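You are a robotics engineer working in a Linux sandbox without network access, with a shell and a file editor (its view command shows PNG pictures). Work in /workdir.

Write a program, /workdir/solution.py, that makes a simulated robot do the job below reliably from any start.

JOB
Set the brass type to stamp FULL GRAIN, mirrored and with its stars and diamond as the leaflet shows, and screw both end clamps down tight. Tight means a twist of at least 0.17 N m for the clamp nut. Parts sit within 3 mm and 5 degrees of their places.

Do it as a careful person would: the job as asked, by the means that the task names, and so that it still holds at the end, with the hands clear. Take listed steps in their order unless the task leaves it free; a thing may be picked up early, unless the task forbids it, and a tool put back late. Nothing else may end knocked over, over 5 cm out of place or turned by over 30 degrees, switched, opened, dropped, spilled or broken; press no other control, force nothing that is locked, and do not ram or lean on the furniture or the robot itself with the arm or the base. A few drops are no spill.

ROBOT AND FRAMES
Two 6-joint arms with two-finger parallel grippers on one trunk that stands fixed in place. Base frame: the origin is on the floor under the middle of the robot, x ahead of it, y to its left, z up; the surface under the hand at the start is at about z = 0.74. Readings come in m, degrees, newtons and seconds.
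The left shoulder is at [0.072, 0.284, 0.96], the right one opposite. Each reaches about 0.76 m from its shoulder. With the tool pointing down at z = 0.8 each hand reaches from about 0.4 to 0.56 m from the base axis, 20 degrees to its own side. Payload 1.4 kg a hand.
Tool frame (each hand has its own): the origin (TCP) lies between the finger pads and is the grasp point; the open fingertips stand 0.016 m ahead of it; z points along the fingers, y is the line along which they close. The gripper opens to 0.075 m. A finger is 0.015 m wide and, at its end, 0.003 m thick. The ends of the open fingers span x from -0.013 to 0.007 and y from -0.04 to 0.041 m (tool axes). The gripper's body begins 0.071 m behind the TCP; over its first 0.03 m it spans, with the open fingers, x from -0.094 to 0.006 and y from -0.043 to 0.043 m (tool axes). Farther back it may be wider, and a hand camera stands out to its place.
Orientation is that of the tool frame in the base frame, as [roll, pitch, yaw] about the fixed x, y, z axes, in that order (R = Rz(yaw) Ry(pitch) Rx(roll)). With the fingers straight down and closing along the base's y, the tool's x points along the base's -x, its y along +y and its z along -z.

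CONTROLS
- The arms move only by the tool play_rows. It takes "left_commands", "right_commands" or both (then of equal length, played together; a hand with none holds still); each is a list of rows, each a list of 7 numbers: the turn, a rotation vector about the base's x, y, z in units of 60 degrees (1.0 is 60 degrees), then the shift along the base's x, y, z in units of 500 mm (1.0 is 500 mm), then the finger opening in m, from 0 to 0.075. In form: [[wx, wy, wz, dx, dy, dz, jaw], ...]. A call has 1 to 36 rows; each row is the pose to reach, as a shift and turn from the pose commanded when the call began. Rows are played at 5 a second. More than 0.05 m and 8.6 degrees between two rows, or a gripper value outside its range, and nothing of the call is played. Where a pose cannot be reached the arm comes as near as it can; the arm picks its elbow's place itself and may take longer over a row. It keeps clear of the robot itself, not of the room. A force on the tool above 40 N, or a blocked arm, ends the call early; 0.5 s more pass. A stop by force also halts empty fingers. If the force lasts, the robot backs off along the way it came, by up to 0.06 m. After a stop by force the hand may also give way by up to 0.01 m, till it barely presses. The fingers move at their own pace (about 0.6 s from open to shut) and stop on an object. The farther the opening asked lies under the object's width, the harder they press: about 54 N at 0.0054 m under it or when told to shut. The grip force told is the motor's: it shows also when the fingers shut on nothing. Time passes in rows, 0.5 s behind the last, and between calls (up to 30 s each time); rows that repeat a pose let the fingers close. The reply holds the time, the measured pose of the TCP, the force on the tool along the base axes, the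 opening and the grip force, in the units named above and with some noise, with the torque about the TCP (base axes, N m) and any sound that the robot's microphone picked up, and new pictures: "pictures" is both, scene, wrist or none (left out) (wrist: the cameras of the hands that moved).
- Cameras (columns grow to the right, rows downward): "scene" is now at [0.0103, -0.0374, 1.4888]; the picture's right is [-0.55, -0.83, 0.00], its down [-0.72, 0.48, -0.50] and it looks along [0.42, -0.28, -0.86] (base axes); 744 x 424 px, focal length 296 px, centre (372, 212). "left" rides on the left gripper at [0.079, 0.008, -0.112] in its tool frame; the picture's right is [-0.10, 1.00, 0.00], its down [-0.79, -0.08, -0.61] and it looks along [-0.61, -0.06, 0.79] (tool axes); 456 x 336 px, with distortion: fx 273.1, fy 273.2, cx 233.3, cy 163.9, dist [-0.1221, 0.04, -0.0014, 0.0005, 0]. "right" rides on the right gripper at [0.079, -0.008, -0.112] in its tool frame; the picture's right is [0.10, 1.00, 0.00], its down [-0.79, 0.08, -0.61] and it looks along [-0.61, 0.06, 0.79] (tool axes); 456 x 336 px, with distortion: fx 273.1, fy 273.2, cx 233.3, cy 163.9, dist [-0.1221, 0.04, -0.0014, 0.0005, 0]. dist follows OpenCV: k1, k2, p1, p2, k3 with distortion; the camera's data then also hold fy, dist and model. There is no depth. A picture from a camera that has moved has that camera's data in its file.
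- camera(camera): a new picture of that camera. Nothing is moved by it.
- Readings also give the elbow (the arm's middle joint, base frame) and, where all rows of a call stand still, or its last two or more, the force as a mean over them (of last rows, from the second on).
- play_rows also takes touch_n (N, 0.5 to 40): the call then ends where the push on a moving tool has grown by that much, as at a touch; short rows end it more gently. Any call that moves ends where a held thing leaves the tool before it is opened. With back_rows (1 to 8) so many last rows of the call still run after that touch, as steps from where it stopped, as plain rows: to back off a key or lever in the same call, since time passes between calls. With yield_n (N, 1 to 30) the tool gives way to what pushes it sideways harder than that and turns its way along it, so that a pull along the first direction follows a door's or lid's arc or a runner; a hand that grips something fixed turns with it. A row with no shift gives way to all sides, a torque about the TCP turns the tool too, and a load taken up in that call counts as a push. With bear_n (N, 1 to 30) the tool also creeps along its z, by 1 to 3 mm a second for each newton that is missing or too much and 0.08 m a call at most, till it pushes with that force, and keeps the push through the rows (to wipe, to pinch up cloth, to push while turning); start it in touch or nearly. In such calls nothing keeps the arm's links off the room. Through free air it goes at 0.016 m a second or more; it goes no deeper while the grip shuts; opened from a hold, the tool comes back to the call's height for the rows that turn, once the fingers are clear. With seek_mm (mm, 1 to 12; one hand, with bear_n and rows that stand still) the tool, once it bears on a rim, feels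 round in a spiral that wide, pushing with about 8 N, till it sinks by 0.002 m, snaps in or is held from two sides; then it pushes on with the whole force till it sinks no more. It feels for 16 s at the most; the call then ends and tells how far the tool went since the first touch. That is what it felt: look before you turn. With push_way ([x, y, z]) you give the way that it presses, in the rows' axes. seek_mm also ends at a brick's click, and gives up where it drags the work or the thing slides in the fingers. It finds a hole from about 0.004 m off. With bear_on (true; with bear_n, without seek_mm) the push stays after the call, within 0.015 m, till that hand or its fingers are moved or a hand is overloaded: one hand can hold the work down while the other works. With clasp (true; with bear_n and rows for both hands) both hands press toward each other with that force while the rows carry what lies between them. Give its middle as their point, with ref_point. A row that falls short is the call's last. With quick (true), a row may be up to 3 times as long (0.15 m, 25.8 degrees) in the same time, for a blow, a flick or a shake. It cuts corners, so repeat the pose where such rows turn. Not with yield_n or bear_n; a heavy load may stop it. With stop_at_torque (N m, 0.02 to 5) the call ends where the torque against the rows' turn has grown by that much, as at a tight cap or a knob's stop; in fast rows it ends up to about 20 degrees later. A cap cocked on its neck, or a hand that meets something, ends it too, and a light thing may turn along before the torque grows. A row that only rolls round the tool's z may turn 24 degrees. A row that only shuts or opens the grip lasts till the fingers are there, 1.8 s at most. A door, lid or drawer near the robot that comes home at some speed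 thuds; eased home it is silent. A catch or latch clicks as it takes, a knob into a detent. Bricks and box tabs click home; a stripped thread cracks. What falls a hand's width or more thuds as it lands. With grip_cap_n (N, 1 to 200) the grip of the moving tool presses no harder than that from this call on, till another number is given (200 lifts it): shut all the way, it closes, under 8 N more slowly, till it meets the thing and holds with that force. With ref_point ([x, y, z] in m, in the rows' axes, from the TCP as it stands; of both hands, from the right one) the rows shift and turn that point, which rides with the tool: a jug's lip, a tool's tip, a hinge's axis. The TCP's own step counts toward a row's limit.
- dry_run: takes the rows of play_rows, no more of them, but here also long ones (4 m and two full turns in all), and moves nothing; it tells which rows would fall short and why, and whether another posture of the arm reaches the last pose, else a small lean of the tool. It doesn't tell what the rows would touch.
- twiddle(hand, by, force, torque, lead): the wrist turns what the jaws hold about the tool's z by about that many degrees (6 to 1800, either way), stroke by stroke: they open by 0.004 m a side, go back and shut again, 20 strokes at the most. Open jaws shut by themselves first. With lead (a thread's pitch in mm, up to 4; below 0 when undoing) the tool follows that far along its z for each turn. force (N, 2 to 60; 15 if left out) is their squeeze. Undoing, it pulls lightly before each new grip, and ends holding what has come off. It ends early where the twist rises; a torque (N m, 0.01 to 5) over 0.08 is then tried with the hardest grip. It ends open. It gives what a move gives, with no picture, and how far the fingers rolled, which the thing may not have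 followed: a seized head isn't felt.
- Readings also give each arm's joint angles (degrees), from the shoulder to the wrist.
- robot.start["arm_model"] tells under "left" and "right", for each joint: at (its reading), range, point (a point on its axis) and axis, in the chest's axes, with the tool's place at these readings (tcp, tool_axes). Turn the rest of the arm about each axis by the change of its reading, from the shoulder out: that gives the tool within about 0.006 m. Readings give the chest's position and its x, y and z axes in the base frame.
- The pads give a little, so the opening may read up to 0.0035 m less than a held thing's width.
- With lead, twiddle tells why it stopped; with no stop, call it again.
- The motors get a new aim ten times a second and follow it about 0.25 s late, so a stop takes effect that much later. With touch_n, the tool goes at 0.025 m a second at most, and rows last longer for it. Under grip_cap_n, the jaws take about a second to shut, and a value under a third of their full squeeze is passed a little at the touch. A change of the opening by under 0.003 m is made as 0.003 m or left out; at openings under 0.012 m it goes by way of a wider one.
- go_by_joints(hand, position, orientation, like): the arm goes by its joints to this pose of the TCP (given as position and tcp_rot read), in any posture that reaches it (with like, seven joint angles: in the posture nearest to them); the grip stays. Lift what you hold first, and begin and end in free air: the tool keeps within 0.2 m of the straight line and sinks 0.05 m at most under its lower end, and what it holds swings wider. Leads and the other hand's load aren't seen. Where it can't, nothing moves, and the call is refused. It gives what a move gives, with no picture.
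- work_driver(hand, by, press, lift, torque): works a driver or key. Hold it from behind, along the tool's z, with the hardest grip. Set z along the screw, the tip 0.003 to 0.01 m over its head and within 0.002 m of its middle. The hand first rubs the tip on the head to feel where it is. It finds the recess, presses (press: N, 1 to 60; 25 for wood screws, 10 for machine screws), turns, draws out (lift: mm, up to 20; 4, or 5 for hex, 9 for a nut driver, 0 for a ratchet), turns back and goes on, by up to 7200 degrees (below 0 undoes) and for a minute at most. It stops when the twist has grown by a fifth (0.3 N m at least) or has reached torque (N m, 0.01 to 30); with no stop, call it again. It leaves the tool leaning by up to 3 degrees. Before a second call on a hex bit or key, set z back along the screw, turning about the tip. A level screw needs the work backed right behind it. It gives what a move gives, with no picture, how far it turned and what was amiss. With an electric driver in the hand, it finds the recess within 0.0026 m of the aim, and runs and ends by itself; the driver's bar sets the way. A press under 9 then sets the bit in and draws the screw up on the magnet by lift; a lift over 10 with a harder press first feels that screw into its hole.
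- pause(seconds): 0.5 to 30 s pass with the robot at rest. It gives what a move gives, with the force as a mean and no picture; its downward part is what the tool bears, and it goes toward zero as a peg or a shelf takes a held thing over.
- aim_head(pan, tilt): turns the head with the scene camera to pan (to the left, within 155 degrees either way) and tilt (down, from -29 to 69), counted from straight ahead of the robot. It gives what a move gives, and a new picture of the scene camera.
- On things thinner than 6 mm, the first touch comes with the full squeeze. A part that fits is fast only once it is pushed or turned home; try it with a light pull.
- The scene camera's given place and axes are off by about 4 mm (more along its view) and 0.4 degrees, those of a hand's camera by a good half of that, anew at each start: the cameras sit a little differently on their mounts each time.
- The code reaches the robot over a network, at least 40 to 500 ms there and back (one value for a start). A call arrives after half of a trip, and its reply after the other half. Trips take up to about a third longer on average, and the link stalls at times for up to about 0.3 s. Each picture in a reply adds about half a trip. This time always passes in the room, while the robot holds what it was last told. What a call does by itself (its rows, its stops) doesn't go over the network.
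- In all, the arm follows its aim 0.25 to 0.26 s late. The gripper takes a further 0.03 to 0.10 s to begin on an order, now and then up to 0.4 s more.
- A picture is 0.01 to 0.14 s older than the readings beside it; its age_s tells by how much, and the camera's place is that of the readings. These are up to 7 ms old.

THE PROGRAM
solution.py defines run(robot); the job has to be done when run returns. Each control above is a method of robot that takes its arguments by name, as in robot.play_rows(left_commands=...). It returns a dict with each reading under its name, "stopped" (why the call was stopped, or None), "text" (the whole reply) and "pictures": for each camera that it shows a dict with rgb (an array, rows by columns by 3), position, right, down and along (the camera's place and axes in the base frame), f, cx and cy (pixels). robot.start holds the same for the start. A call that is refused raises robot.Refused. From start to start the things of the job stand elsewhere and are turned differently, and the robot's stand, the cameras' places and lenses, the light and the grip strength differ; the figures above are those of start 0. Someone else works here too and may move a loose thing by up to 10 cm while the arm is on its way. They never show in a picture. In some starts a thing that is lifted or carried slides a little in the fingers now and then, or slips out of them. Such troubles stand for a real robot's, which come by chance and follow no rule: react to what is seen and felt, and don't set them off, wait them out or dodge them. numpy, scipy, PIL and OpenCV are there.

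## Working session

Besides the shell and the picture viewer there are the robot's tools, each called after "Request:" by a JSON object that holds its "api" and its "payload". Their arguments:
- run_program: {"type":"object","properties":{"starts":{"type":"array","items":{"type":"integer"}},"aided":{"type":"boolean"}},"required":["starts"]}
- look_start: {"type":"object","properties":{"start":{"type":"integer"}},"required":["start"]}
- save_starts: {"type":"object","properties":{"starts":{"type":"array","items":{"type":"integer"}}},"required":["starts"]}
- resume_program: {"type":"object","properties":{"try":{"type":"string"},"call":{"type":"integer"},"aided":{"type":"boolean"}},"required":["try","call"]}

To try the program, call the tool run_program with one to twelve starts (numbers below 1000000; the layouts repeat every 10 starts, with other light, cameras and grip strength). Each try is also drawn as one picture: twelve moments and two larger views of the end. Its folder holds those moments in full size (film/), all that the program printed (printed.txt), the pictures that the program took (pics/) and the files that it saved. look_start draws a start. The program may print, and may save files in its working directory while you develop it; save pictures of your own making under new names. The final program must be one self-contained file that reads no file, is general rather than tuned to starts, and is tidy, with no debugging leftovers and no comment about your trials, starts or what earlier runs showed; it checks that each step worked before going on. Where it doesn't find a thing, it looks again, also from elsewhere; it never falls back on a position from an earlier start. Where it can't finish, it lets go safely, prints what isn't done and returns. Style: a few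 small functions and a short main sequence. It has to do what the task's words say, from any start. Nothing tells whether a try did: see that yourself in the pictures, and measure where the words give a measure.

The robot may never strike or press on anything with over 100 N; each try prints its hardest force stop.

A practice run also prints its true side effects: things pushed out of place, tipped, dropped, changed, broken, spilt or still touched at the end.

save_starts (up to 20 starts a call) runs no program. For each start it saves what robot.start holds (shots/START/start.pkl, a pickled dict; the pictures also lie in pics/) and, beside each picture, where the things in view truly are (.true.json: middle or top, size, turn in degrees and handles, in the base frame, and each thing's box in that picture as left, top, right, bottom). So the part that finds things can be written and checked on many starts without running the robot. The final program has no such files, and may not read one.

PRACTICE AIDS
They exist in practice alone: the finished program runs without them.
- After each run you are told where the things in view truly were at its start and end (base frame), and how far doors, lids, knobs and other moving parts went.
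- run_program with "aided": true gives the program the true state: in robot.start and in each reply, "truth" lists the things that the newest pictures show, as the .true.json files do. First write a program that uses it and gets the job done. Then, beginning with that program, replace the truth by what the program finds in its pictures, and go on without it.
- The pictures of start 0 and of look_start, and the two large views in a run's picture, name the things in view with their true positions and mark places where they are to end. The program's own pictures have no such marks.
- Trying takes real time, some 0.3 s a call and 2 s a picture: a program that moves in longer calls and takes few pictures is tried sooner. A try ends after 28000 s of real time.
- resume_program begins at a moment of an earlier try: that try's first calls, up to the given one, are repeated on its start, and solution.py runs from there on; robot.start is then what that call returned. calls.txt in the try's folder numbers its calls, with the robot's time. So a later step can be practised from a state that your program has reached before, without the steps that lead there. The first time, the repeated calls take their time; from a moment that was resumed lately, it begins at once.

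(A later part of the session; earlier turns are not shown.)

Request:
{"api": "run_program", "payload": {"starts": [11010,11121,11232,11343,11454,11565,11676,11787,11898,11909]}}

```text
start 11010: the program ran to its end; ended at 1924 s after 956 calls; force stops 0; side effects: none; picture: runs/083_start11010/film.png
truly, at the start (base frame, m): star type middle [0.466, -0.489, 0.752], turned 50.0 degrees; letter f type middle [0.455, -0.358, 0.752], turned -21.0 degrees; letter u type middle [0.447, -0.411, 0.752], turned 26.0 degrees; letter l type middle [0.528, -0.453, 0.752], turned 178.0 degrees; letter l type middle [0.186, -0.658, 0.752], turned 84.0 degrees; diamond type middle [0.567, -0.426, 0.752], turned 19.0 degrees; letter g type middle [0.512, -0.384, 0.752], turned 122.0 degrees; letter r type middle [0.284, -0.656, 0.752], turned 58.0 degrees; letter a type middle [0.45, -0.192, 0.752], turned -11.0 degrees; letter i type middle [0.541, -0.32, 0.752], turned 4.0 degrees; letter n type middle [0.305, -0.292, 0.752], turned 91.0 degrees; star type middle [0.391, -0.585, 0.752], turned 142.0 degrees; end clamp middle [0.519, -0.038, 0.757], turned 89.0 degrees; end clamp middle [0.606, -0.112, 0.757], turned 107.0 degrees; clamp nut middle [0.602, -0.238, 0.751], turned 23.0 degrees; clamp nut middle [0.563, -0.283, 0.751], turned 113.0 degrees
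truly, at the end (base frame, m): star type middle [0.476, -0.259, 0.786], turned -135.0 degrees; letter f type middle [0.383, -0.353, 0.786], turned -135.0 degrees; letter u type middle [0.392, -0.344, 0.786], turned -135.0 degrees; letter l type middle [0.401, -0.334, 0.786], turned -135.0 degrees; letter l type middle [0.411, -0.324, 0.786], turned -135.0 degrees; diamond type middle [0.419, -0.316, 0.786], turned 45.0 degrees; letter g type middle [0.428, -0.308, 0.786], turned -135.0 degrees; letter r type middle [0.439, -0.297, 0.786], turned -135.0 degrees; letter a type middle [0.45, -0.286, 0.786], turned -135.0 degrees; letter i type middle [0.459, -0.277, 0.786], turned 45.0 degrees; letter n type middle [0.466, -0.269, 0.786], turned -135.0 degrees; star type middle [0.374, -0.362, 0.786], turned -135.0 degrees; end clamp middle [0.499, -0.237, 0.769], turned 45.0 degrees; end clamp middle [0.349, -0.385, 0.769], turned -135.0 degrees; clamp nut middle [0.507, -0.228, 0.769], turned 51.0 degrees; clamp nut middle [0.341, -0.394, 0.769], turned -39.0 degrees

start 11121: the program ran to its end; ended at 2327 s after 1039 calls; force stops 0; side effects: none; picture: runs/083_start11121/film.png
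truly, at the start (base frame, m): star type middle [0.559, 0.121, 0.752], turned 118.0 degrees; letter f type middle [0.428, -0.053, 0.752], turned 165.0 degrees; letter u type middle [0.369, -0.027, 0.752], turned -67.0 degrees; letter l type middle [0.479, -0.405, 0.752], turned 83.0 degrees; letter l type middle [0.624, -0.21, 0.752], turned 116.0 degrees; diamond type middle [0.603, -0.175, 0.752], turned 95.0 degrees; letter g type middle [0.409, -0.403, 0.752], turned -113.0 degrees; letter r type middle [0.388, 0.117, 0.752], turned 91.0 degrees; letter a type middle [0.37, 0.048, 0.752], turned -52.0 degrees; letter i type middle [0.281, -0.154, 0.752], turned 62.0 degrees; letter n type middle [0.571, 0.009, 0.752], turned 63.0 degrees; star type middle [0.551, -0.079, 0.752], turned 126.0 degrees; end clamp middle [0.36, 0.261, 0.757], turned -14.0 degrees; end clamp middle [0.625, -0.045, 0.757], turned -169.0 degrees; clamp nut middle [0.448, 0.222, 0.751], turned -60.0 degrees; clamp nut middle [0.626, -0.124, 0.751], turned -42.0 degrees
truly, at the end (base frame, m): star type middle [0.47, 0.103, 0.786], turned 90.0 degrees; letter f type middle [0.47, -0.029, 0.786], turned -90.0 degrees; letter u type middle [0.47, -0.016, 0.786], turned -90.0 degrees; letter l type middle [0.47, -0.002, 0.786], turned -90.0 degrees; letter l type middle [0.47, 0.011, 0.786], turned -90.0 degrees; letter g type middle [0.47, 0.034, 0.786], turned -90.0 degrees; letter r type middle [0.47, 0.051, 0.786], turned -90.0 degrees; letter a type middle [0.47, 0.066, 0.786], turned -90.0 degrees; letter i type middle [0.47, 0.078, 0.786], turned 90.0 degrees; letter n type middle [0.47, 0.09, 0.786], turned -90.0 degrees; star type middle [0.47, -0.042, 0.786], turned 90.0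 degrees; end clamp middle [0.47, 0.135, 0.769], turned 90.0 degrees; end clamp middle [0.469, -0.076, 0.769], turned -90.0 degrees; clamp nut middle [0.47, 0.147, 0.769], turned 12.0 degrees; clamp nut middle [0.47, -0.088, 0.769], turned 147.0 degrees; painted tab middle [0.432, 0.438, 0.757], turned -85.0 degrees

start 11232: the program ran to its end; ended at 2432 s after 1080 calls; force stops 0; side effects: none; picture: runs/083_start11232/film.png
truly, at the start (base frame, m): star type middle [0.617, 0.07, 0.752], turned -69.0 degrees; letter f type middle [0.567, 0.049, 0.752], turned -22.0 degrees; letter u type middle [0.634, -0.067, 0.752], turned 11.0 degrees; letter l type middle [0.534, -0.048, 0.752], turned 121.0 degrees; letter l type middle [0.639, -0.223, 0.752], turned 54.0 degrees; diamond type middle [0.395, -0.156, 0.752], turned -178.0 degrees; letter g type middle [0.561, -0.107, 0.752], turned -55.0 degrees; letter r type middle [0.385, -0.069, 0.752], turned 10.0 degrees; letter a type middle [0.615, -0.304, 0.752], turned -70.0 degrees; letter i type middle [0.366, -0.326, 0.752], turned 149.0 degrees; letter n type middle [0.253, -0.238, 0.752], turned 97.0 degrees; star type middle [0.364, -0.234, 0.752], turned -142.0 degrees; end clamp middle [0.461, 0.164, 0.757], turned -34.0 degrees; end clamp middle [0.538, 0.127, 0.757], turned -68.0 degrees; clamp nut middle [0.394, 0.274, 0.751], turned -112.0 degrees; clamp nut middle [0.33, 0.05, 0.751], turned -140.0 degrees
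truly, at the end (base frame, m): star type middle [0.47, -0.093, 0.786], turned -90.0 degrees; letter f type middle [0.47, -0.081, 0.786], turned -90.0 degrees; letter u type middle [0.47, -0.067, 0.786], turned -90.0 degrees; letter l type middle [0.47, -0.053, 0.786], turned -90.0 degrees; letter l type middle [0.47, -0.039, 0.786], turned -89.0 degrees; diamond type middle [0.47, -0.027, 0.786], turned -90.0 degrees; letter g type middle [0.47, -0.015, 0.786], turned -90.0 degrees; letter r type middle [0.47, 0.0, 0.786], turned -90.0 degrees; letter a type middle [0.47, 0.016, 0.786], turned -90.0 degrees; letter i type middle [0.47, 0.028, 0.786], turned -90.0 degrees; letter n type middle [0.47, 0.039, 0.786], turned 90.0 degrees; star type middle [0.47, 0.053, 0.786], turned 89.0 degrees; end clamp middle [0.47, 0.085, 0.769], turned 90.0 degrees; end clamp middle [0.47, -0.125, 0.769], turned -89.0 degrees; clamp nut middle [0.47, 0.097, 0.769], turned -36.0 degrees; clamp nut middle [0.47, -0.138, 0.769], turned 115.0 degrees

start 11343: the program ran to its end; ended at 3038 s after 1247 calls; force stops 0; side effects: none; picture: runs/083_start11343/film.png
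truly, at the start (base frame, m): star type middle [0.611, 0.108, 0.752], turned -45.0 degrees; letter f type middle [0.353, -0.251, 0.752], turned 140.0 degrees; letter u type middle [0.353, -0.18, 0.752], turned 128.0 degrees; letter l type middle [0.416, 0.015, 0.752], turned 135.0 degrees; letter l type middle [0.597, 0.033, 0.752], turned -156.0 degrees; diamond type middle [0.494, -0.338, 0.752], turned -80.0 degrees; letter g type middle [0.336, -0.067, 0.752], turned 25.0 degrees; letter r type middle [0.567, -0.033, 0.752], turned 8.0 degrees; letter a type middle [0.694, -0.235, 0.752], turned -83.0 degrees; letter i type middle [0.672, -0.297, 0.752], turned 120.0 degrees; letter n type middle [0.696, -0.073, 0.752], turned 55.0 degrees; star type middle [0.646, -0.002, 0.752], turned 96.0 degrees; end clamp middle [0.466, 0.336, 0.757], turned -126.0 degrees; end clamp middle [0.429, 0.174, 0.757], turned -151.0 degrees; clamp nut middle [0.449, 0.067, 0.751], turned -95.0 degrees; clamp nut middle [0.464, 0.253, 0.751], turned 9.0 degrees
truly, at the end (base frame, m): letter f type middle [0.52, -0.032, 0.786], turned -90.0 degrees; letter u type middle [0.52, -0.018, 0.786], turned -90.0 degrees; letter l type middle [0.52, 0.008, 0.786], turned -90.0 degrees; letter l type middle [0.52, -0.005, 0.786], turned -90.0 degrees; letter g type middle [0.52, 0.031, 0.786], turned -90.0 degrees; letter r type middle [0.52, 0.047, 0.786], turned -90.0 degrees; letter a type middle [0.52, 0.063, 0.786], turned -90.0 degrees; letter n type middle [0.52, 0.086, 0.786], turned 90.0 degrees; star type middle [0.52, 0.103, 0.786], turned -91.0 degrees; end clamp middle [0.519, 0.135, 0.769], turned 90.0 degrees; end clamp middle [0.52, -0.075, 0.769], turned -90.0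 degrees; clamp nut middle [0.52, -0.088, 0.769], turned -166.0 degrees; clamp nut middle [0.52, 0.148, 0.769], turned 82.0 degrees; painted tab middle [0.482, 0.438, 0.757], turned -85.0 degrees; painted tab middle [0.482, 0.476, 0.757], turned -81.0 degrees; painted tab middle [0.482, 0.514, 0.757], turned -84.0 degrees
Not finished: U, G, N not seen in place at the last look. Still to be fitted: [].

start 11454: the program ran to its end; ended at 1894 s after 939 calls; force stops 0; side effects: none; picture: runs/083_start11454/film.png
truly, at the start (base frame, m): letter u type middle [0.354, -0.408, 0.752], turned -67.0 degrees; letter l type middle [0.354, -0.194, 0.752], turned -22.0 degrees; letter l type middle [0.243, -0.213, 0.752], turned 112.0 degrees; diamond type middle [0.359, -0.516, 0.752], turned 163.0 degrees; letter g type middle [0.428, -0.475, 0.752], turned 60.0 degrees; letter r type middle [0.564, -0.356, 0.752], turned -86.0 degrees; letter a type middle [0.284, -0.299, 0.752], turned -139.0 degrees; letter i type middle [0.231, -0.33, 0.752], turned 40.0 degrees; star type middle [0.223, -0.166, 0.752], turned 174.0 degrees; end clamp middle [0.656, -0.111, 0.757], turned 43.0 degrees; end clamp middle [0.445, -0.354, 0.757], turned -3.0 degrees; clamp nut middle [0.5, -0.294, 0.751], turned -175.0 degrees; clamp nut middle [0.51, -0.098, 0.751], turned 47.0 degrees; letter o type middle [0.19, -0.401, 0.761], turned -133.0 degrees; letter e type middle [0.28, -0.485, 0.761], turned -133.0 degrees; letter t type middle [0.259, -0.508, 0.761], turned -133.0 degrees
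truly, at the end (base frame, m): star type middle [0.338, -0.327, 0.786], turned -135.0 degrees; letter f type middle [0.347, -0.318, 0.786], turned -135.0 degrees; letter u type middle [0.356, -0.309, 0.786], turned -135.0 degrees; letter l type middle [0.366, -0.298, 0.786], turned -135.0 degrees; letter l type middle [0.376, -0.289, 0.786], turned -135.0 degrees; diamond type middle [0.383, -0.281, 0.786], turned -135.0 degrees; letter g type middle [0.392, -0.273, 0.786], turned -135.0 degrees; letter r type middle [0.403, -0.262, 0.786], turned -135.0 degrees; letter a type middle [0.415, -0.25, 0.786], turned -135.0 degrees; letter i type middle [0.423, -0.242, 0.786], turned 45.0 degrees; letter n type middle [0.431, -0.234, 0.786], turned 45.0 degrees; star type middle [0.441, -0.224, 0.786], turned -135.0 degrees; end clamp middle [0.463, -0.201, 0.769], turned 45.0 degrees; end clamp middle [0.315, -0.351, 0.769], turned -135.0 degrees; clamp nut middle [0.306, -0.359, 0.769], turned 31.0 degrees; clamp nut middle [0.472, -0.193, 0.769], turned 73.0 degrees

start 11565: the program ran to its end; ended at 2148 s after 963 calls; force stops 0; side effects: none; picture: runs/083_start11565/film.png
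truly, at the start (base frame, m): letter f type middle [0.618, -0.285, 0.752], turned -20.0 degrees; letter u type middle [0.27, -0.109, 0.752], turned 11.0 degrees; letter l type middle [0.354, -0.109, 0.752], turned 88.0 degrees; letter l type middle [0.544, -0.336, 0.752], turned -155.0 degrees; diamond type middle [0.389, -0.007, 0.752], turned 54.0 degrees; letter g type middle [0.547, 0.012, 0.752], turned -124.0 degrees; letter r type middle [0.619, 0.003, 0.752], turned 175.0 degrees; letter a type middle [0.4, -0.073, 0.752], turned -89.0 degrees; letter i type middle [0.364, -0.229, 0.752], turned 123.0 degrees; letter n type middle [0.374, -0.281, 0.752], turned 146.0 degrees; star type middle [0.623, -0.237, 0.752], turned 78.0 degrees; end clamp middle [0.463, 0.262, 0.757], turned 162.0 degrees; end clamp middle [0.591, 0.08, 0.757], turned -66.0 degrees; clamp nut middle [0.393, 0.079, 0.751], turned -24.0 degrees; clamp nut middle [0.318, -0.032, 0.751], turned 54.0 degrees; letter o type middle [0.438, -0.184, 0.761], turned -90.0 degrees
truly, at the end (base frame, m): star type middle [0.47, -0.044, 0.786], turned 90.0 degrees; letter f type middle [0.47, -0.031, 0.786], turned -90.0 degrees; letter u type middle [0.47, -0.018, 0.786], turned -90.0 degrees; letter l type middle [0.47, 0.009, 0.786], turned -90.0 degrees; letter l type middle [0.47, -0.004, 0.786], turned -90.0 degrees; diamond type middle [0.47, 0.02, 0.786], turned 90.0 degrees; letter g type middle [0.47, 0.032, 0.786], turned -90.0 degrees; letter r type middle [0.47, 0.047, 0.786], turned -90.0 degrees; letter a type middle [0.47, 0.063, 0.786], turned -90.0 degrees; letter i type middle [0.47, 0.078, 0.786], turned 90.0 degrees; letter n type middle [0.47, 0.089, 0.786], turned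 -90.0 degrees; star type middle [0.47, 0.102, 0.786], turned -90.0 degrees; end clamp middle [0.47, -0.076, 0.769], turned -90.0 degrees; end clamp middle [0.47, 0.135, 0.769], turned 90.0 degrees; clamp nut middle [0.47, 0.147, 0.769], turned 36.0 degrees; clamp nut middle [0.47, -0.088, 0.769], turned -54.0 degrees

start 11676: the program ran to its end; ended at 2146 s after 1004 calls; force stops 0; side effects: none; picture: runs/083_start11676/film.png
truly, at the start (base frame, m): star type middle [0.617, 0.022, 0.752], turned 5.0 degrees; letter f type middle [0.567, -0.01, 0.752], turned 24.0 degrees; letter u type middle [0.617, -0.244, 0.752], turned 112.0 degrees; letter l type middle [0.541, 0.094, 0.752], turned 119.0 degrees; letter l type middle [0.39, 0.083, 0.752], turned 138.0 degrees; diamond type middle [0.532, 0.18, 0.752], turned 112.0 degrees; letter g type middle [0.386, -0.068, 0.752], turned -100.0 degrees; letter r type middle [0.624, -0.142, 0.752], turned -31.0 degrees; letter a type middle [0.512, -0.093, 0.752], turned -153.0 degrees; letter i type middle [0.72, -0.214, 0.752], turned -80.0 degrees; letter n type middle [0.25, -0.224, 0.752], turned -4.0 degrees; star type middle [0.366, -0.349, 0.752], turned 36.0 degrees; end clamp middle [0.369, 0.193, 0.757], turned -89.0 degrees; end clamp middle [0.625, -0.044, 0.757], turned 97.0 degrees; clamp nut middle [0.379, -0.018, 0.751], turned 162.0 degrees; clamp nut middle [0.522, 0.237, 0.751], turned 141.0 degrees
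truly, at the end (base frame, m): star type middle [0.47, 0.103, 0.786], turned -90.0 degrees; letter f type middle [0.47, -0.029, 0.786], turned -90.0 degrees; letter u type middle [0.47, -0.015, 0.786], turned -90.0 degrees; letter l type middle [0.47, 0.011, 0.786], turned -91.0 degrees; letter l type middle [0.47, -0.002, 0.786], turned -90.0 degrees; diamond type middle [0.47, 0.023, 0.786], turned 90.0 degrees; letter g type middle [0.47, 0.035, 0.786], turned -90.0 degrees; letter r type middle [0.47, 0.051, 0.786], turned -90.0 degrees; letter a type middle [0.47, 0.066, 0.786], turned -90.0 degrees; letter i type middle [0.47, 0.078, 0.786], turned -90.0 degrees; letter n type middle [0.47, 0.09, 0.786], turned -90.0 degrees; star type middle [0.47, -0.042, 0.786], turned 90.0 degrees; end clamp middle [0.47, 0.135, 0.769], turned 89.0 degrees; end clamp middle [0.47, -0.076, 0.769], turned -90.0 degrees; clamp nut middle [0.47, -0.088, 0.769], turned 59.0 degrees; clamp nut middle [0.47, 0.147, 0.769], turned -142.0 degrees

start 11787: the program ran to its end; ended at 2275 s after 1071 calls; force stops 0; side effects: none; picture: runs/083_start11787/film.png
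truly, at the start (base frame, m): star type middle [0.594, -0.141, 0.752], turned -39.0 degrees; letter f type middle [0.64, -0.09, 0.752], turned 145.0 degrees; letter u type middle [0.345, -0.205, 0.752], turned 112.0 degrees; letter l type middle [0.612, 0.055, 0.752], turned 159.0 degrees; letter l type middle [0.382, 0.011, 0.752], turned 171.0 degrees; diamond type middle [0.532, -0.012, 0.752], turned -3.0 degrees; letter g type middle [0.531, -0.162, 0.752], turned -172.0 degrees; letter r type middle [0.331, -0.087, 0.752], turned -87.0 degrees; letter a type middle [0.482, -0.142, 0.752], turned 73.0 degrees; letter i type middle [0.33, -0.167, 0.752], turned -115.0 degrees; letter n type middle [0.31, 0.011, 0.752], turned 154.0 degrees; star type middle [0.409, -0.103, 0.752], turned -111.0 degrees; end clamp middle [0.504, 0.288, 0.757], turned 83.0 degrees; end clamp middle [0.584, 0.118, 0.757], turned -163.0 degrees; clamp nut middle [0.275, 0.117, 0.751], turned 62.0 degrees; clamp nut middle [0.553, 0.22, 0.751], turned -44.0 degrees
truly, at the end (base frame, m): star type middle [0.47, -0.044, 0.786], turned 89.0 degrees; letter f type middle [0.47, -0.032, 0.786], turned -91.0 degrees; letter u type middle [0.47, -0.018, 0.786], turned -91.0 degrees; letter l type middle [0.47, -0.005, 0.786], turned -91.0 degrees; letter l type middle [0.47, 0.009, 0.786], turned -91.0 degrees; diamond type middle [0.47, 0.019, 0.786], turned -91.0 degrees; letter g type middle [0.47, 0.031, 0.786], turned -91.0 degrees; letter r type middle [0.47, 0.047, 0.786], turned -91.0 degrees; letter a type middle [0.47, 0.063, 0.786], turned -91.0 degrees; letter i type middle [0.47, 0.075, 0.786], turned -91.0 degrees; letter n type middle [0.47, 0.086, 0.786], turned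 89.0 degrees; star type middle [0.47, 0.102, 0.786], turned -90.0 degrees; end clamp middle [0.47, -0.075, 0.769], turned -91.0 degrees; end clamp middle [0.47, 0.135, 0.769], turned 90.0 degrees; clamp nut middle [0.47, 0.148, 0.769], turned 134.0 degrees; clamp nut middle [0.47, -0.088, 0.769], turned -151.0 degrees
Not finished: diamond, G, R, A, I, N not seen in place at the last look. Still to be fitted: [].

start 11898: the program ran to its end; ended at 2348 s after 1026 calls; force stops 0; side effects: none; picture: runs/083_start11898/film.png
truly, at the start (base frame, m): star type middle [0.644, -0.081, 0.752], turned -28.0 degrees; letter f type middle [0.389, -0.01, 0.752], turned 156.0 degrees; letter u type middle [0.534, -0.035, 0.752], turned 103.0 degrees; letter l type middle [0.566, 0.192, 0.752], turned 153.0 degrees; letter l type middle [0.73, -0.244, 0.752], turned 118.0 degrees; diamond type middle [0.374, -0.223, 0.752], turned 24.0 degrees; letter g type middle [0.565, 0.009, 0.752], turned 46.0 degrees; letter r type middle [0.512, -0.39, 0.752], turned 53.0 degrees; letter a type middle [0.67, -0.124, 0.752], turned -3.0 degrees; letter i type middle [0.378, -0.356, 0.752], turned -178.0 degrees; letter n type middle [0.584, -0.324, 0.752], turned -143.0 degrees; star type middle [0.339, -0.111, 0.752], turned -118.0 degrees; end clamp middle [0.365, -0.053, 0.757], turned 10.0 degrees; end clamp middle [0.57, 0.082, 0.757], turned 68.0 degrees; clamp nut middle [0.628, 0.078, 0.751], turned -68.0 degrees; clamp nut middle [0.395, 0.052, 0.751], turned -172.0 degrees
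truly, at the end (base frame, m): star type middle [0.47, 0.102, 0.786], turned 90.0 degrees; letter f type middle [0.47, -0.029, 0.786], turned -90.0 degrees; letter u type middle [0.47, -0.016, 0.786], turned -90.0 degrees; letter l type middle [0.47, -0.002, 0.786], turned -90.0 degrees; letter l type middle [0.47, 0.011, 0.786], turned -90.0 degrees; diamond type middle [0.47, 0.022, 0.786], turned 90.0 degrees; letter g type middle [0.47, 0.035, 0.786], turned -90.0 degrees; letter r type middle [0.47, 0.05, 0.786], turned -90.0 degrees; letter a type middle [0.47, 0.066, 0.786], turned -90.0 degrees; letter i type middle [0.47, 0.078, 0.786], turned -90.0 degrees; letter n type middle [0.47, 0.089, 0.786], turned -90.0 degrees; star type middle [0.47, -0.042, 0.786], turned -90.0 degrees; end clamp middle [0.47, -0.075, 0.769], turned -90.0 degrees; end clamp middle [0.47, 0.135, 0.769], turned 90.0 degrees; clamp nut middle [0.47, -0.088, 0.769], turned -175.0 degrees; clamp nut middle [0.47, 0.147, 0.769], turned -99.0 degrees

start 11909: the program ran to its end; ended at 1977 s after 924 calls; force stops 0; side effects: none; picture: runs/083_start11909/film.png
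truly, at the start (base frame, m): star type middle [0.613, -0.129, 0.752], turned 134.0 degrees; letter f type middle [0.381, -0.212, 0.752], turned -94.0 degrees; letter u type middle [0.635, -0.264, 0.752], turned 141.0 degrees; letter l type middle [0.354, -0.114, 0.752], turned -10.0 degrees; letter l type middle [0.538, -0.357, 0.752], turned -114.0 degrees; diamond type middle [0.621, 0.113, 0.752], turned 149.0 degrees; letter g type middle [0.572, 0.042, 0.752], turned -166.0 degrees; letter r type middle [0.636, -0.18, 0.752], turned -79.0 degrees; letter a type middle [0.333, -0.014, 0.752], turned -124.0 degrees; letter i type middle [0.49, -0.348, 0.752], turned 121.0 degrees; letter n type middle [0.546, -0.057, 0.752], turned 66.0 degrees; star type middle [0.616, -0.318, 0.752], turned -19.0 degrees; end clamp middle [0.427, 0.336, 0.757], turned -90.0 degrees; end clamp middle [0.505, 0.272, 0.757], turned -61.0 degrees; clamp nut middle [0.596, 0.179, 0.751], turned -20.0 degrees; clamp nut middle [0.398, 0.14, 0.751], turned -130.0 degrees
truly, at the end (base frame, m): star type middle [0.47, 0.103, 0.786], turned -90.0 degrees; letter f type middle [0.47, -0.03, 0.786], turned -90.0 degrees; letter u type middle [0.47, -0.016, 0.786], turned -90.0 degrees; letter l type middle [0.47, 0.011, 0.786], turned -90.0 degrees; letter l type middle [0.47, -0.003, 0.786], turned -90.0 degrees; letter g type middle [0.47, 0.034, 0.786], turned -90.0 degrees; letter r type middle [0.47, 0.05, 0.786], turned -90.0 degrees; letter a type middle [0.47, 0.066, 0.786], turned -90.0 degrees; letter i type middle [0.47, 0.078, 0.786], turned -90.0 degrees; letter n type middle [0.47, 0.089, 0.786], turned 90.0 degrees; star type middle [0.47, -0.042, 0.786], turned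 90.0 degrees; end clamp middle [0.47, 0.134, 0.769], turned 90.0 degrees; end clamp middle [0.47, -0.076, 0.769], turned -91.0 degrees; clamp nut middle [0.47, -0.088, 0.769], turned -127.0 degrees; clamp nut middle [0.47, 0.147, 0.769], turned -59.0 degrees; painted tab middle [0.432, 0.438, 0.757], turned -85.0 degrees
```

```bash
cd /workdir; for r in 083_start11787 083_start11343 083_start11565; do echo "== $r"; grep -nE "ROW|slide|PROOF|TROUBLE|down" runs/$r/out.txt | cut -c1-260 | tail -45; done
```

```text
== 083_start11787
241:[388] slide [-0.75 -0.53 -0.49 -0.05 -0.11 -0.21] [1.8, -0.3, -0.5]
242:[389] slide [ 0.15 -0.43 -0.99 -0.05 -0.11 -0.21] [-3.9, 2.4, 0.6]
255:[415] set down [-2.06  0.17 -0.19  0.09  0.39 -0.16]
268:[442] down [ 0.84 -0.27 -0.86 -0.14 -0.17 -0.17] [0.5, 0.1, 4.5]
269:[442] slide [-4.66 -0.27 -0.86 -0.14 -0.17 -0.17] [0.5, 0.1, 4.5]
270:[443] slide [-1.36 -0.43 -0.68 -0.14 -0.07 -0.47] [3.1, 0.2, 3.2]
271:[444] slide [-0.34 -0.64 -0.79 -0.14 -0.07 -0.47] [-2.4, 1.2, -0.6]
272:[445] slide [ 0.77 -0.25 -0.09 -0.14 -0.07 -0.47] [-4.5, 2.5, 0.5]
290:[473] down [-0.03 -0.37  2.38  0.27  0.14 -0.31] [-0.1, -0.9, 5.0]
291:[473] slide [-5.53 -0.37  2.38  0.27  0.14 -0.31] [-0.1, -0.9, 5.0]
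292:[474] slide [-3.42 -0.42  2.67  0.18  0.23 -0.36] [-2.6, 2.0, 2.9]
293:[475] slide [-1.85 -0.69  2.67  0.29  0.72 -0.3 ] [-2.7, 2.1, 3.4]
294:[476] slide [-1.85 -0.66  2.65  0.1   0.73 -0.29] [-2.7, 4.1, 2.5]
295:[477] slide [ 0.53 -0.61  3.07  0.29  0.92 -0.3 ] [-2.4, 2.1, -0.7]
310:[500] down [ 1.07 -0.36 -0.37 -0.11 -0.35 -0.17] [0.5, -0.1, 4.5]
311:[500] slide [-4.43 -0.36 -0.37 -0.11 -0.35 -0.17] [0.5, -0.1, 4.5]
312:[501] slide [-2.75 -0.58 -0.59 -0.11 -0.25 -0.26] [-4.0, 3.2, 1.5]
313:[502] slide [ 1.72 -0.61  0.12 -0.11 -0.26 -0.37] [-2.3, 0.5, -0.2]
328:[526] down [ 0.14 -0.06 -0.43  0.11 -0.41 -0.38] [1.8, 0.0, 3.7]
329:[526] slide [-5.36 -0.06 -0.43  0.11 -0.41 -0.38] [1.8, 0.0, 3.7]
330:[527] slide [-2.57 -0.4  -0.55  0.12 -0.31 -0.58] [-2.7, 0.3, -0.8]
331:[528] slide [ 0.92 -0.69  0.38  0.2  -0.42 -0.64] [-2.4, 1.2, 0.5]
344:[549] set down [-1.19 -0.19 -1.69  0.24  0.1   0.03]
355:[571] ROW [2.84 2.46 2.88 3.05 3.44 3.09 3.18 1.02 2.57 3.02 2.76 0.34 9.  ]
360:[574] slide [ 8.01 -0.17 23.58  0.13 -0.07 -0.01] [2.6, 2.2, -1.2]
361:[575] slide [ 3.23  1.53 26.56  0.52  0.24  0.26] [-4.3, -2.5, -0.8]
362:[576] slide [ 1.15  1.14 25.83  0.41 -0.04  0.19] [-5.1, -3.6, -0.2]
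363:[577] slide [ 0.87  1.24 25.3   0.31 -0.24  0.21] [-3.7, -3.5, 0.0]
364:[578] slide [ 0.81  0.56 23.59  0.22 -0.33  0.24] [-3.1, -1.8, 0.3]
365:[579] slide [ 0.55  0.39 24.71  0.21 -0.43  0.15] [-2.9, -2.1, -0.9]
366:[580] slide [ 0.25  0.33 24.71  0.21 -0.62  0.04] [-2.1, -2.9, -0.5]
383:[593] down [ 1.01 -0.67  8.61 -0.15 -0.56  0.  ] [1.4, 0.7, 4.6]
397:[607] down [-0.66 -0.18 -9.7  -0.   -0.52  0.22] [0.4, -0.6, 0.0]
411:[631] ROW [3.23 3.59 3.   4.12 4.11 3.57 3.95 2.53 3.03 3.81 3.13 2.36 9.  ]
427:[644] down [-0.53  0.24  6.52  0.15  0.6   0.01] [-0.7, 1.8, 3.2]
451:[668] TROUBLE Trouble('the clamp cannot be brought over its place')
455:[677] set down [ 1.75  0.97  1.06  0.06 -0.07  0.03]
466:[699] ROW [2.72 3.16 2.48 2.96 2.89 3.09 2.74 3.27 2.46 3.3  2.39 1.59 9.  ]
485:[716] down [ 1.51 -0.36 14.35 -0.08 -0.53 -0.08] [0.9, 2.4, 6.2]
491:[722] down [-0.2  -0.16 -2.62  0.11 -0.16  0.33] [1.2, -0.1, 4.2]
506:[747] set down [-0.78 -0.4   0.49 -0.14 -0.21  0.18]
527:[781] down [ 0.14 -0.27  1.86  0.17 -0.35 -0.01] [1.5, -0.9, 3.5]
580:[919] down [ 0.98 -0.76 10.18 -0.26  0.01  0.1 ] [0.9, 0.7, 3.4]
586:[925] down [-0.18  0.46  0.27  0.27  0.29  0.1 ] [-1.5, 0.7, 3.9]
634:[1066] PROOF ['diamond', 'G', 'R', 'A', 'I', 'N'] [2.3, 2.5, 2.8, 3.0, 2.7, 3.1, 3.1, 3.0, 3.4, 3.8, 3.3, 1.6, 0.0, 0.0, 0.3, -0.2]
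== 083_start11343
315:[570] slide [-2.82 -1.01 -1.27 -0.27 -0.92 -0.52] [-4.5, 3.4, 3.6]
316:[571] slide [ 0.47 -0.4  -0.75 -0.18 -1.02 -0.58] [-4.0, 2.6, 0.9]
329:[594] set down [ 0.21 -0.81 -0.63 -0.21 -0.03 -0.09]
343:[617] down [ 2.13 -0.63 -2.75 -0.74 -0.44  0.29] [-0.9, 1.3, 3.9]
344:[617] slide [-3.37 -0.63 -2.75 -0.74 -0.44  0.29] [-0.9, 1.3, 3.9]
345:[618] slide [-0.72 -0.65 -2.41 -0.65 -0.54  0.1 ] [-3.0, 1.2, 1.0]
346:[619] slide [-0.52 -0.55 -2.41 -0.65 -0.54  0.1 ] [-4.1, 2.5, 2.9]
347:[620] slide [ 0.96 -0.41 -2.62 -0.55 -0.35  0.03] [-4.5, 2.1, 0.5]
360:[646] set down [ 1.28 -0.47 -0.58  0.13 -0.68  0.01]
376:[671] down [-0.1  -0.66 -0.46 -0.38  0.69  0.18] [1.2, 1.1, 4.6]
377:[671] slide [-5.6  -0.66 -0.46 -0.38  0.69  0.18] [1.2, 1.1, 4.6]
378:[672] slide [-2.   -0.44 -0.25 -0.28  0.69 -0.12] [-3.0, 2.3, 2.5]
379:[673] slide [ 0.47 -1.15 -0.04 -0.28  0.67 -0.12] [-2.7, 0.8, 1.3]
392:[695] set down [ 0.79 -1.   -0.05 -0.83 -0.39 -0.08]
407:[720] down [ 1.57 -0.81 -1.19 -0.29 -0.45  0.16] [-3.1, 2.2, 5.3]
408:[720] slide [-3.93 -0.81 -1.19 -0.29 -0.45  0.16] [-3.1, 2.2, 5.3]
409:[721] slide [-1.36 -0.7  -0.88 -0.2  -0.45 -0.12] [-3.6, 0.5, 2.9]
410:[722] slide [-0.54 -0.9  -0.97 -0.2  -0.46 -0.12] [0.3, 1.5, 3.6]
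411:[723] slide [ 0.7  -0.85 -0.79 -0.3  -0.47 -0.04] [-4.0, 1.9, 1.6]
424:[745] ROW [ 0.48 -0.78 -1.39 -0.73 -0.34  0.21 -1.06 -0.89 -1.32 -1.95 -1.93 -0.48  9.  ]
427:[746] slide [ 8.22 -0.28 25.04  0.3   0.62  0.31] [-2.5, -0.4, -0.9]
428:[747] slide [ 1.93  0.7  26.66  0.44  0.85  0.38] [-5.7, -1.6, -0.2]
429:[748] slide [ 0.6  -0.39 25.94  0.28  0.84  0.4 ] [0.1, -1.1, -0.5]
430:[749] slide [-0.7   0.36 26.28  0.35  0.95  0.44] [-4.8, -1.7, -0.7]
445:[762] down [-0.46 -1.18 -8.18 -0.3   0.3   0.  ] [-4.0, -2.4, 3.4]
459:[783] ROW [ 0.04  1.97  2.06 -1.58  0.57 -0.3   0.28 -7.98 -0.15 -1.26 -0.74 -0.49  9.  ]
462:[784] slide [-7.82 -0.67 25.71 -0.43  0.32 -0.29] [-0.1, 1.0, -0.4]
463:[785] slide [-2.35  0.92 27.35 -0.17  0.11 -0.48] [-3.4, 1.9, -0.4]
464:[786] slide [-1.09 -0.38 27.18 -0.25  0.3  -0.42] [-1.5, 0.1, 0.5]
465:[787] slide [-1.08 -0.46 26.2  -0.34  0.49 -0.36] [-3.3, 1.4, -0.4]
466:[788] slide [-0.97 -0.6  26.35 -0.34  0.68 -0.25] [-0.6, 1.6, 0.3]
467:[789] slide [-0.71 -0.6  26.27 -0.34  0.77 -0.24] [-2.5, 2.0, -0.4]
468:[790] slide [-0.29 -0.79 26.77 -0.34  0.78 -0.34] [-4.4, 1.4, -0.9]
502:[819] TROUBLE Trouble('the clamp cannot be brought over its place')
506:[828] set down [-2.06 -2.16 -1.22 -0.11  0.05 -0.56]
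517:[848] ROW [-1.4  -0.97 -1.57 -2.29  0.69 -2.03 -1.66 -8.75  0.   -3.6  -1.15 -0.82  9.  ]
524:[853] slide [-8.71  0.09 23.36  0.06  0.14  0.21] [0.5, -0.9, -1.4]
525:[854] slide [-2.05 -0.08 24.38  0.16 -0.   -0.18] [-3.3, 1.3, -1.7]
526:[855] slide [ 0.01  0.96 24.91  0.26 -0.02 -0.17] [2.3, -0.1, -0.9]
539:[866] down [  0.19  -0.49 -13.14  -0.06  -0.23   0.13] [-2.9, 1.3, 2.6]
561:[897] down [ 1.82 -0.55  9.43 -0.2  -0.38 -0.07] [-3.4, -1.8, 2.3]
576:[907] down [-0.09  0.03 -0.35 -0.21  0.1   0.03] [1.6, 0.7, 4.8]
637:[1050] down [ 0.9  -0.43 10.42  0.04  0.02  0.2 ] [2.2, 0.1, 5.6]
645:[1058] down [-0.63  0.25  0.43  0.2   0.34  0.04] [-2.8, 0.1, 4.5]
706:[1242] PROOF ['U', 'G', 'N'] [2.5, 2.7, -4.2, 2.8, 3.0, 3.3, -4.4, 3.2, 3.9, -2.5, -5.5, -0.0, 0.0, 0.0, 0.3, -0.3]
== 083_start11565
218:[352] slide [ 0.39  0.82 -0.36  0.31  1.33  0.15] [3.8, 3.7, 2.3]
231:[376] set down [ 1.36 -0.51 -0.53 -0.33 -0.51  0.07]
247:[402] down [-0.43  0.31 -0.79  0.26 -0.24 -0.12] [0.7, -0.9, 3.9]
248:[402] slide [-5.93  0.31 -0.79  0.26 -0.24 -0.12] [0.7, -0.9, 3.9]
249:[403] slide [-3.52 -0.23 -0.36 -0.02  0.05 -0.23] [-3.7, 2.6, -0.4]
250:[404] slide [-0.2  -0.14 -0.51 -0.01  0.05 -0.24] [1.3, -0.1, 0.2]
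267:[427] down [ 0.09 -0.56  0.02  0.21 -0.12 -0.1 ] [1.9, -0.7, 4.3]
268:[427] slide [-5.41 -0.56  0.02  0.21 -0.12 -0.1 ] [1.9, -0.7, 4.3]
269:[428] slide [-1.33 -0.18 -0.12  0.22 -0.22 -0.3 ] [-3.1, 2.4, 0.4]
270:[429] slide [-0.33 -0.59  0.37  0.22 -0.22 -0.4 ] [-1.5, 1.8, -0.8]
271:[430] slide [ 0.59 -0.29  1.77  0.23 -0.21 -0.39] [-0.4, 0.7, -0.2]
288:[455] down [ 0.25 -0.73  0.19  0.05  0.04 -0.36] [-0.4, 0.1, 5.1]
289:[455] slide [-5.25 -0.73  0.19  0.05  0.04 -0.36] [-0.4, 0.1, 5.1]
290:[456] slide [-2.39 -1.12  0.17  0.06  0.15 -0.46] [-3.3, 2.0, 3.0]
291:[457] slide [-1.53 -0.96  0.26  0.14  0.45 -0.4 ] [-2.7, 2.5, 0.8]
292:[458] slide [-1.13 -0.76  0.46  0.14  0.65 -0.41] [-4.3, 3.3, 1.3]
293:[459] slide [-0.53 -0.55  0.45  0.15  0.85 -0.41] [-3.8, 2.2, -0.2]
294:[460] slide [ 0.18 -0.75  0.75  0.15  0.85 -0.41] [-2.5, 1.4, -0.2]
311:[484] down [-0.56 -0.13 -1.07  0.01  0.18 -0.06] [-1.1, -0.3, 3.6]
312:[484] slide [-6.06 -0.13 -1.07  0.01  0.18 -0.06] [-1.1, -0.3, 3.6]
313:[485] slide [-4.71  1.   -0.26  0.28  0.77 -0.13] [2.2, 3.1, 2.8]
314:[486] slide [-3.88  1.15  0.03  0.21  1.38  0.01] [3.6, 3.6, 2.3]
315:[487] slide [-2.17  1.34 -0.03  0.21  1.68  0.1 ] [2.5, 3.7, 2.1]
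316:[488] slide [ 0.37  1.32 -0.14  0.2   1.59  0.1 ] [2.0, 2.3, 2.3]
329:[515] set down [-0.89 -0.07 -0.54 -0.06  0.18 -0.23]
342:[538] down [-0.45 -0.11 -0.   -0.34 -0.11 -0.44] [2.1, -0.9, 5.3]
343:[538] slide [-5.95 -0.11 -0.   -0.34 -0.11 -0.44] [2.1, -0.9, 5.3]
344:[539] slide [-2.79 -0.25 -0.13 -0.43 -0.01 -0.57] [-3.1, 2.8, 1.8]
345:[540] slide [-0.47 -0.14  0.55 -0.42  0.19 -0.67] [-2.9, 1.4, 0.8]
346:[541] slide [-0.47 -0.14  0.55 -0.42  0.19 -0.67] [-3.2, 2.2, -0.6]
347:[542] slide [ 0.23 -0.24  0.94 -0.41  0.19 -0.67] [-3.7, 1.3, -0.5]
361:[564] set down [ 0.75  0.15 -1.86 -0.15 -0.04 -0.07]
372:[587] set down [-0.84 -0.92 -1.7   0.36  0.27  0.12]
383:[611] ROW [ 1.62  0.53  0.3   2.23 -0.5   1.71  2.38  2.18  2.61  1.35  1.73  2.6   9.  ]
386:[612] slide [ 8.49 -1.08 22.1  -0.32 -0.27  0.4 ] [2.5, 2.5, -0.5]
387:[613] slide [ 0.92  1.09 25.12  0.29  0.13  0.6 ] [-2.4, -1.4, -1.6]
388:[614] slide [ 0.71  1.54 24.31  0.19  0.14  0.63] [-3.0, -2.2, -0.7]
389:[615] slide [-0.23  0.8  23.68  0.11 -0.05  0.56] [0.8, -0.4, -0.5]
400:[624] down [ 0.67 -0.7   8.51 -0.2  -0.16  0.12] [-1.5, -1.5, 3.5]
407:[630] down [  0.5   -0.17 -12.25   0.04  -0.8   -0.23] [-4.6, -2.9, 1.0]
421:[652] ROW [2.27 0.75 0.85 2.72 0.56 2.4  2.6  2.47 2.81 2.2  2.08 2.68 9.  ]
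432:[661] down [  0.22   0.25 -11.18  -0.01   0.04  -0.04] [-0.9, 0.5, 0.1]
450:[685] down [-0.48  0.04 -0.08  0.09 -0.03 -0.02] [1.5, 1.1, 3.1]
502:[822] down [-1.04  0.23  0.65 -0.11  0.05  0.54] [-0.2, 0.3, 4.4]
551:[958] PROOF [] [2.2, 1.9, 2.0, 1.9, 1.8, 2.8, 2.3, 2.5, 2.7, 0.6, 0.5, 0.4, 0.0, 0.0, 0.6, -0.2]
```

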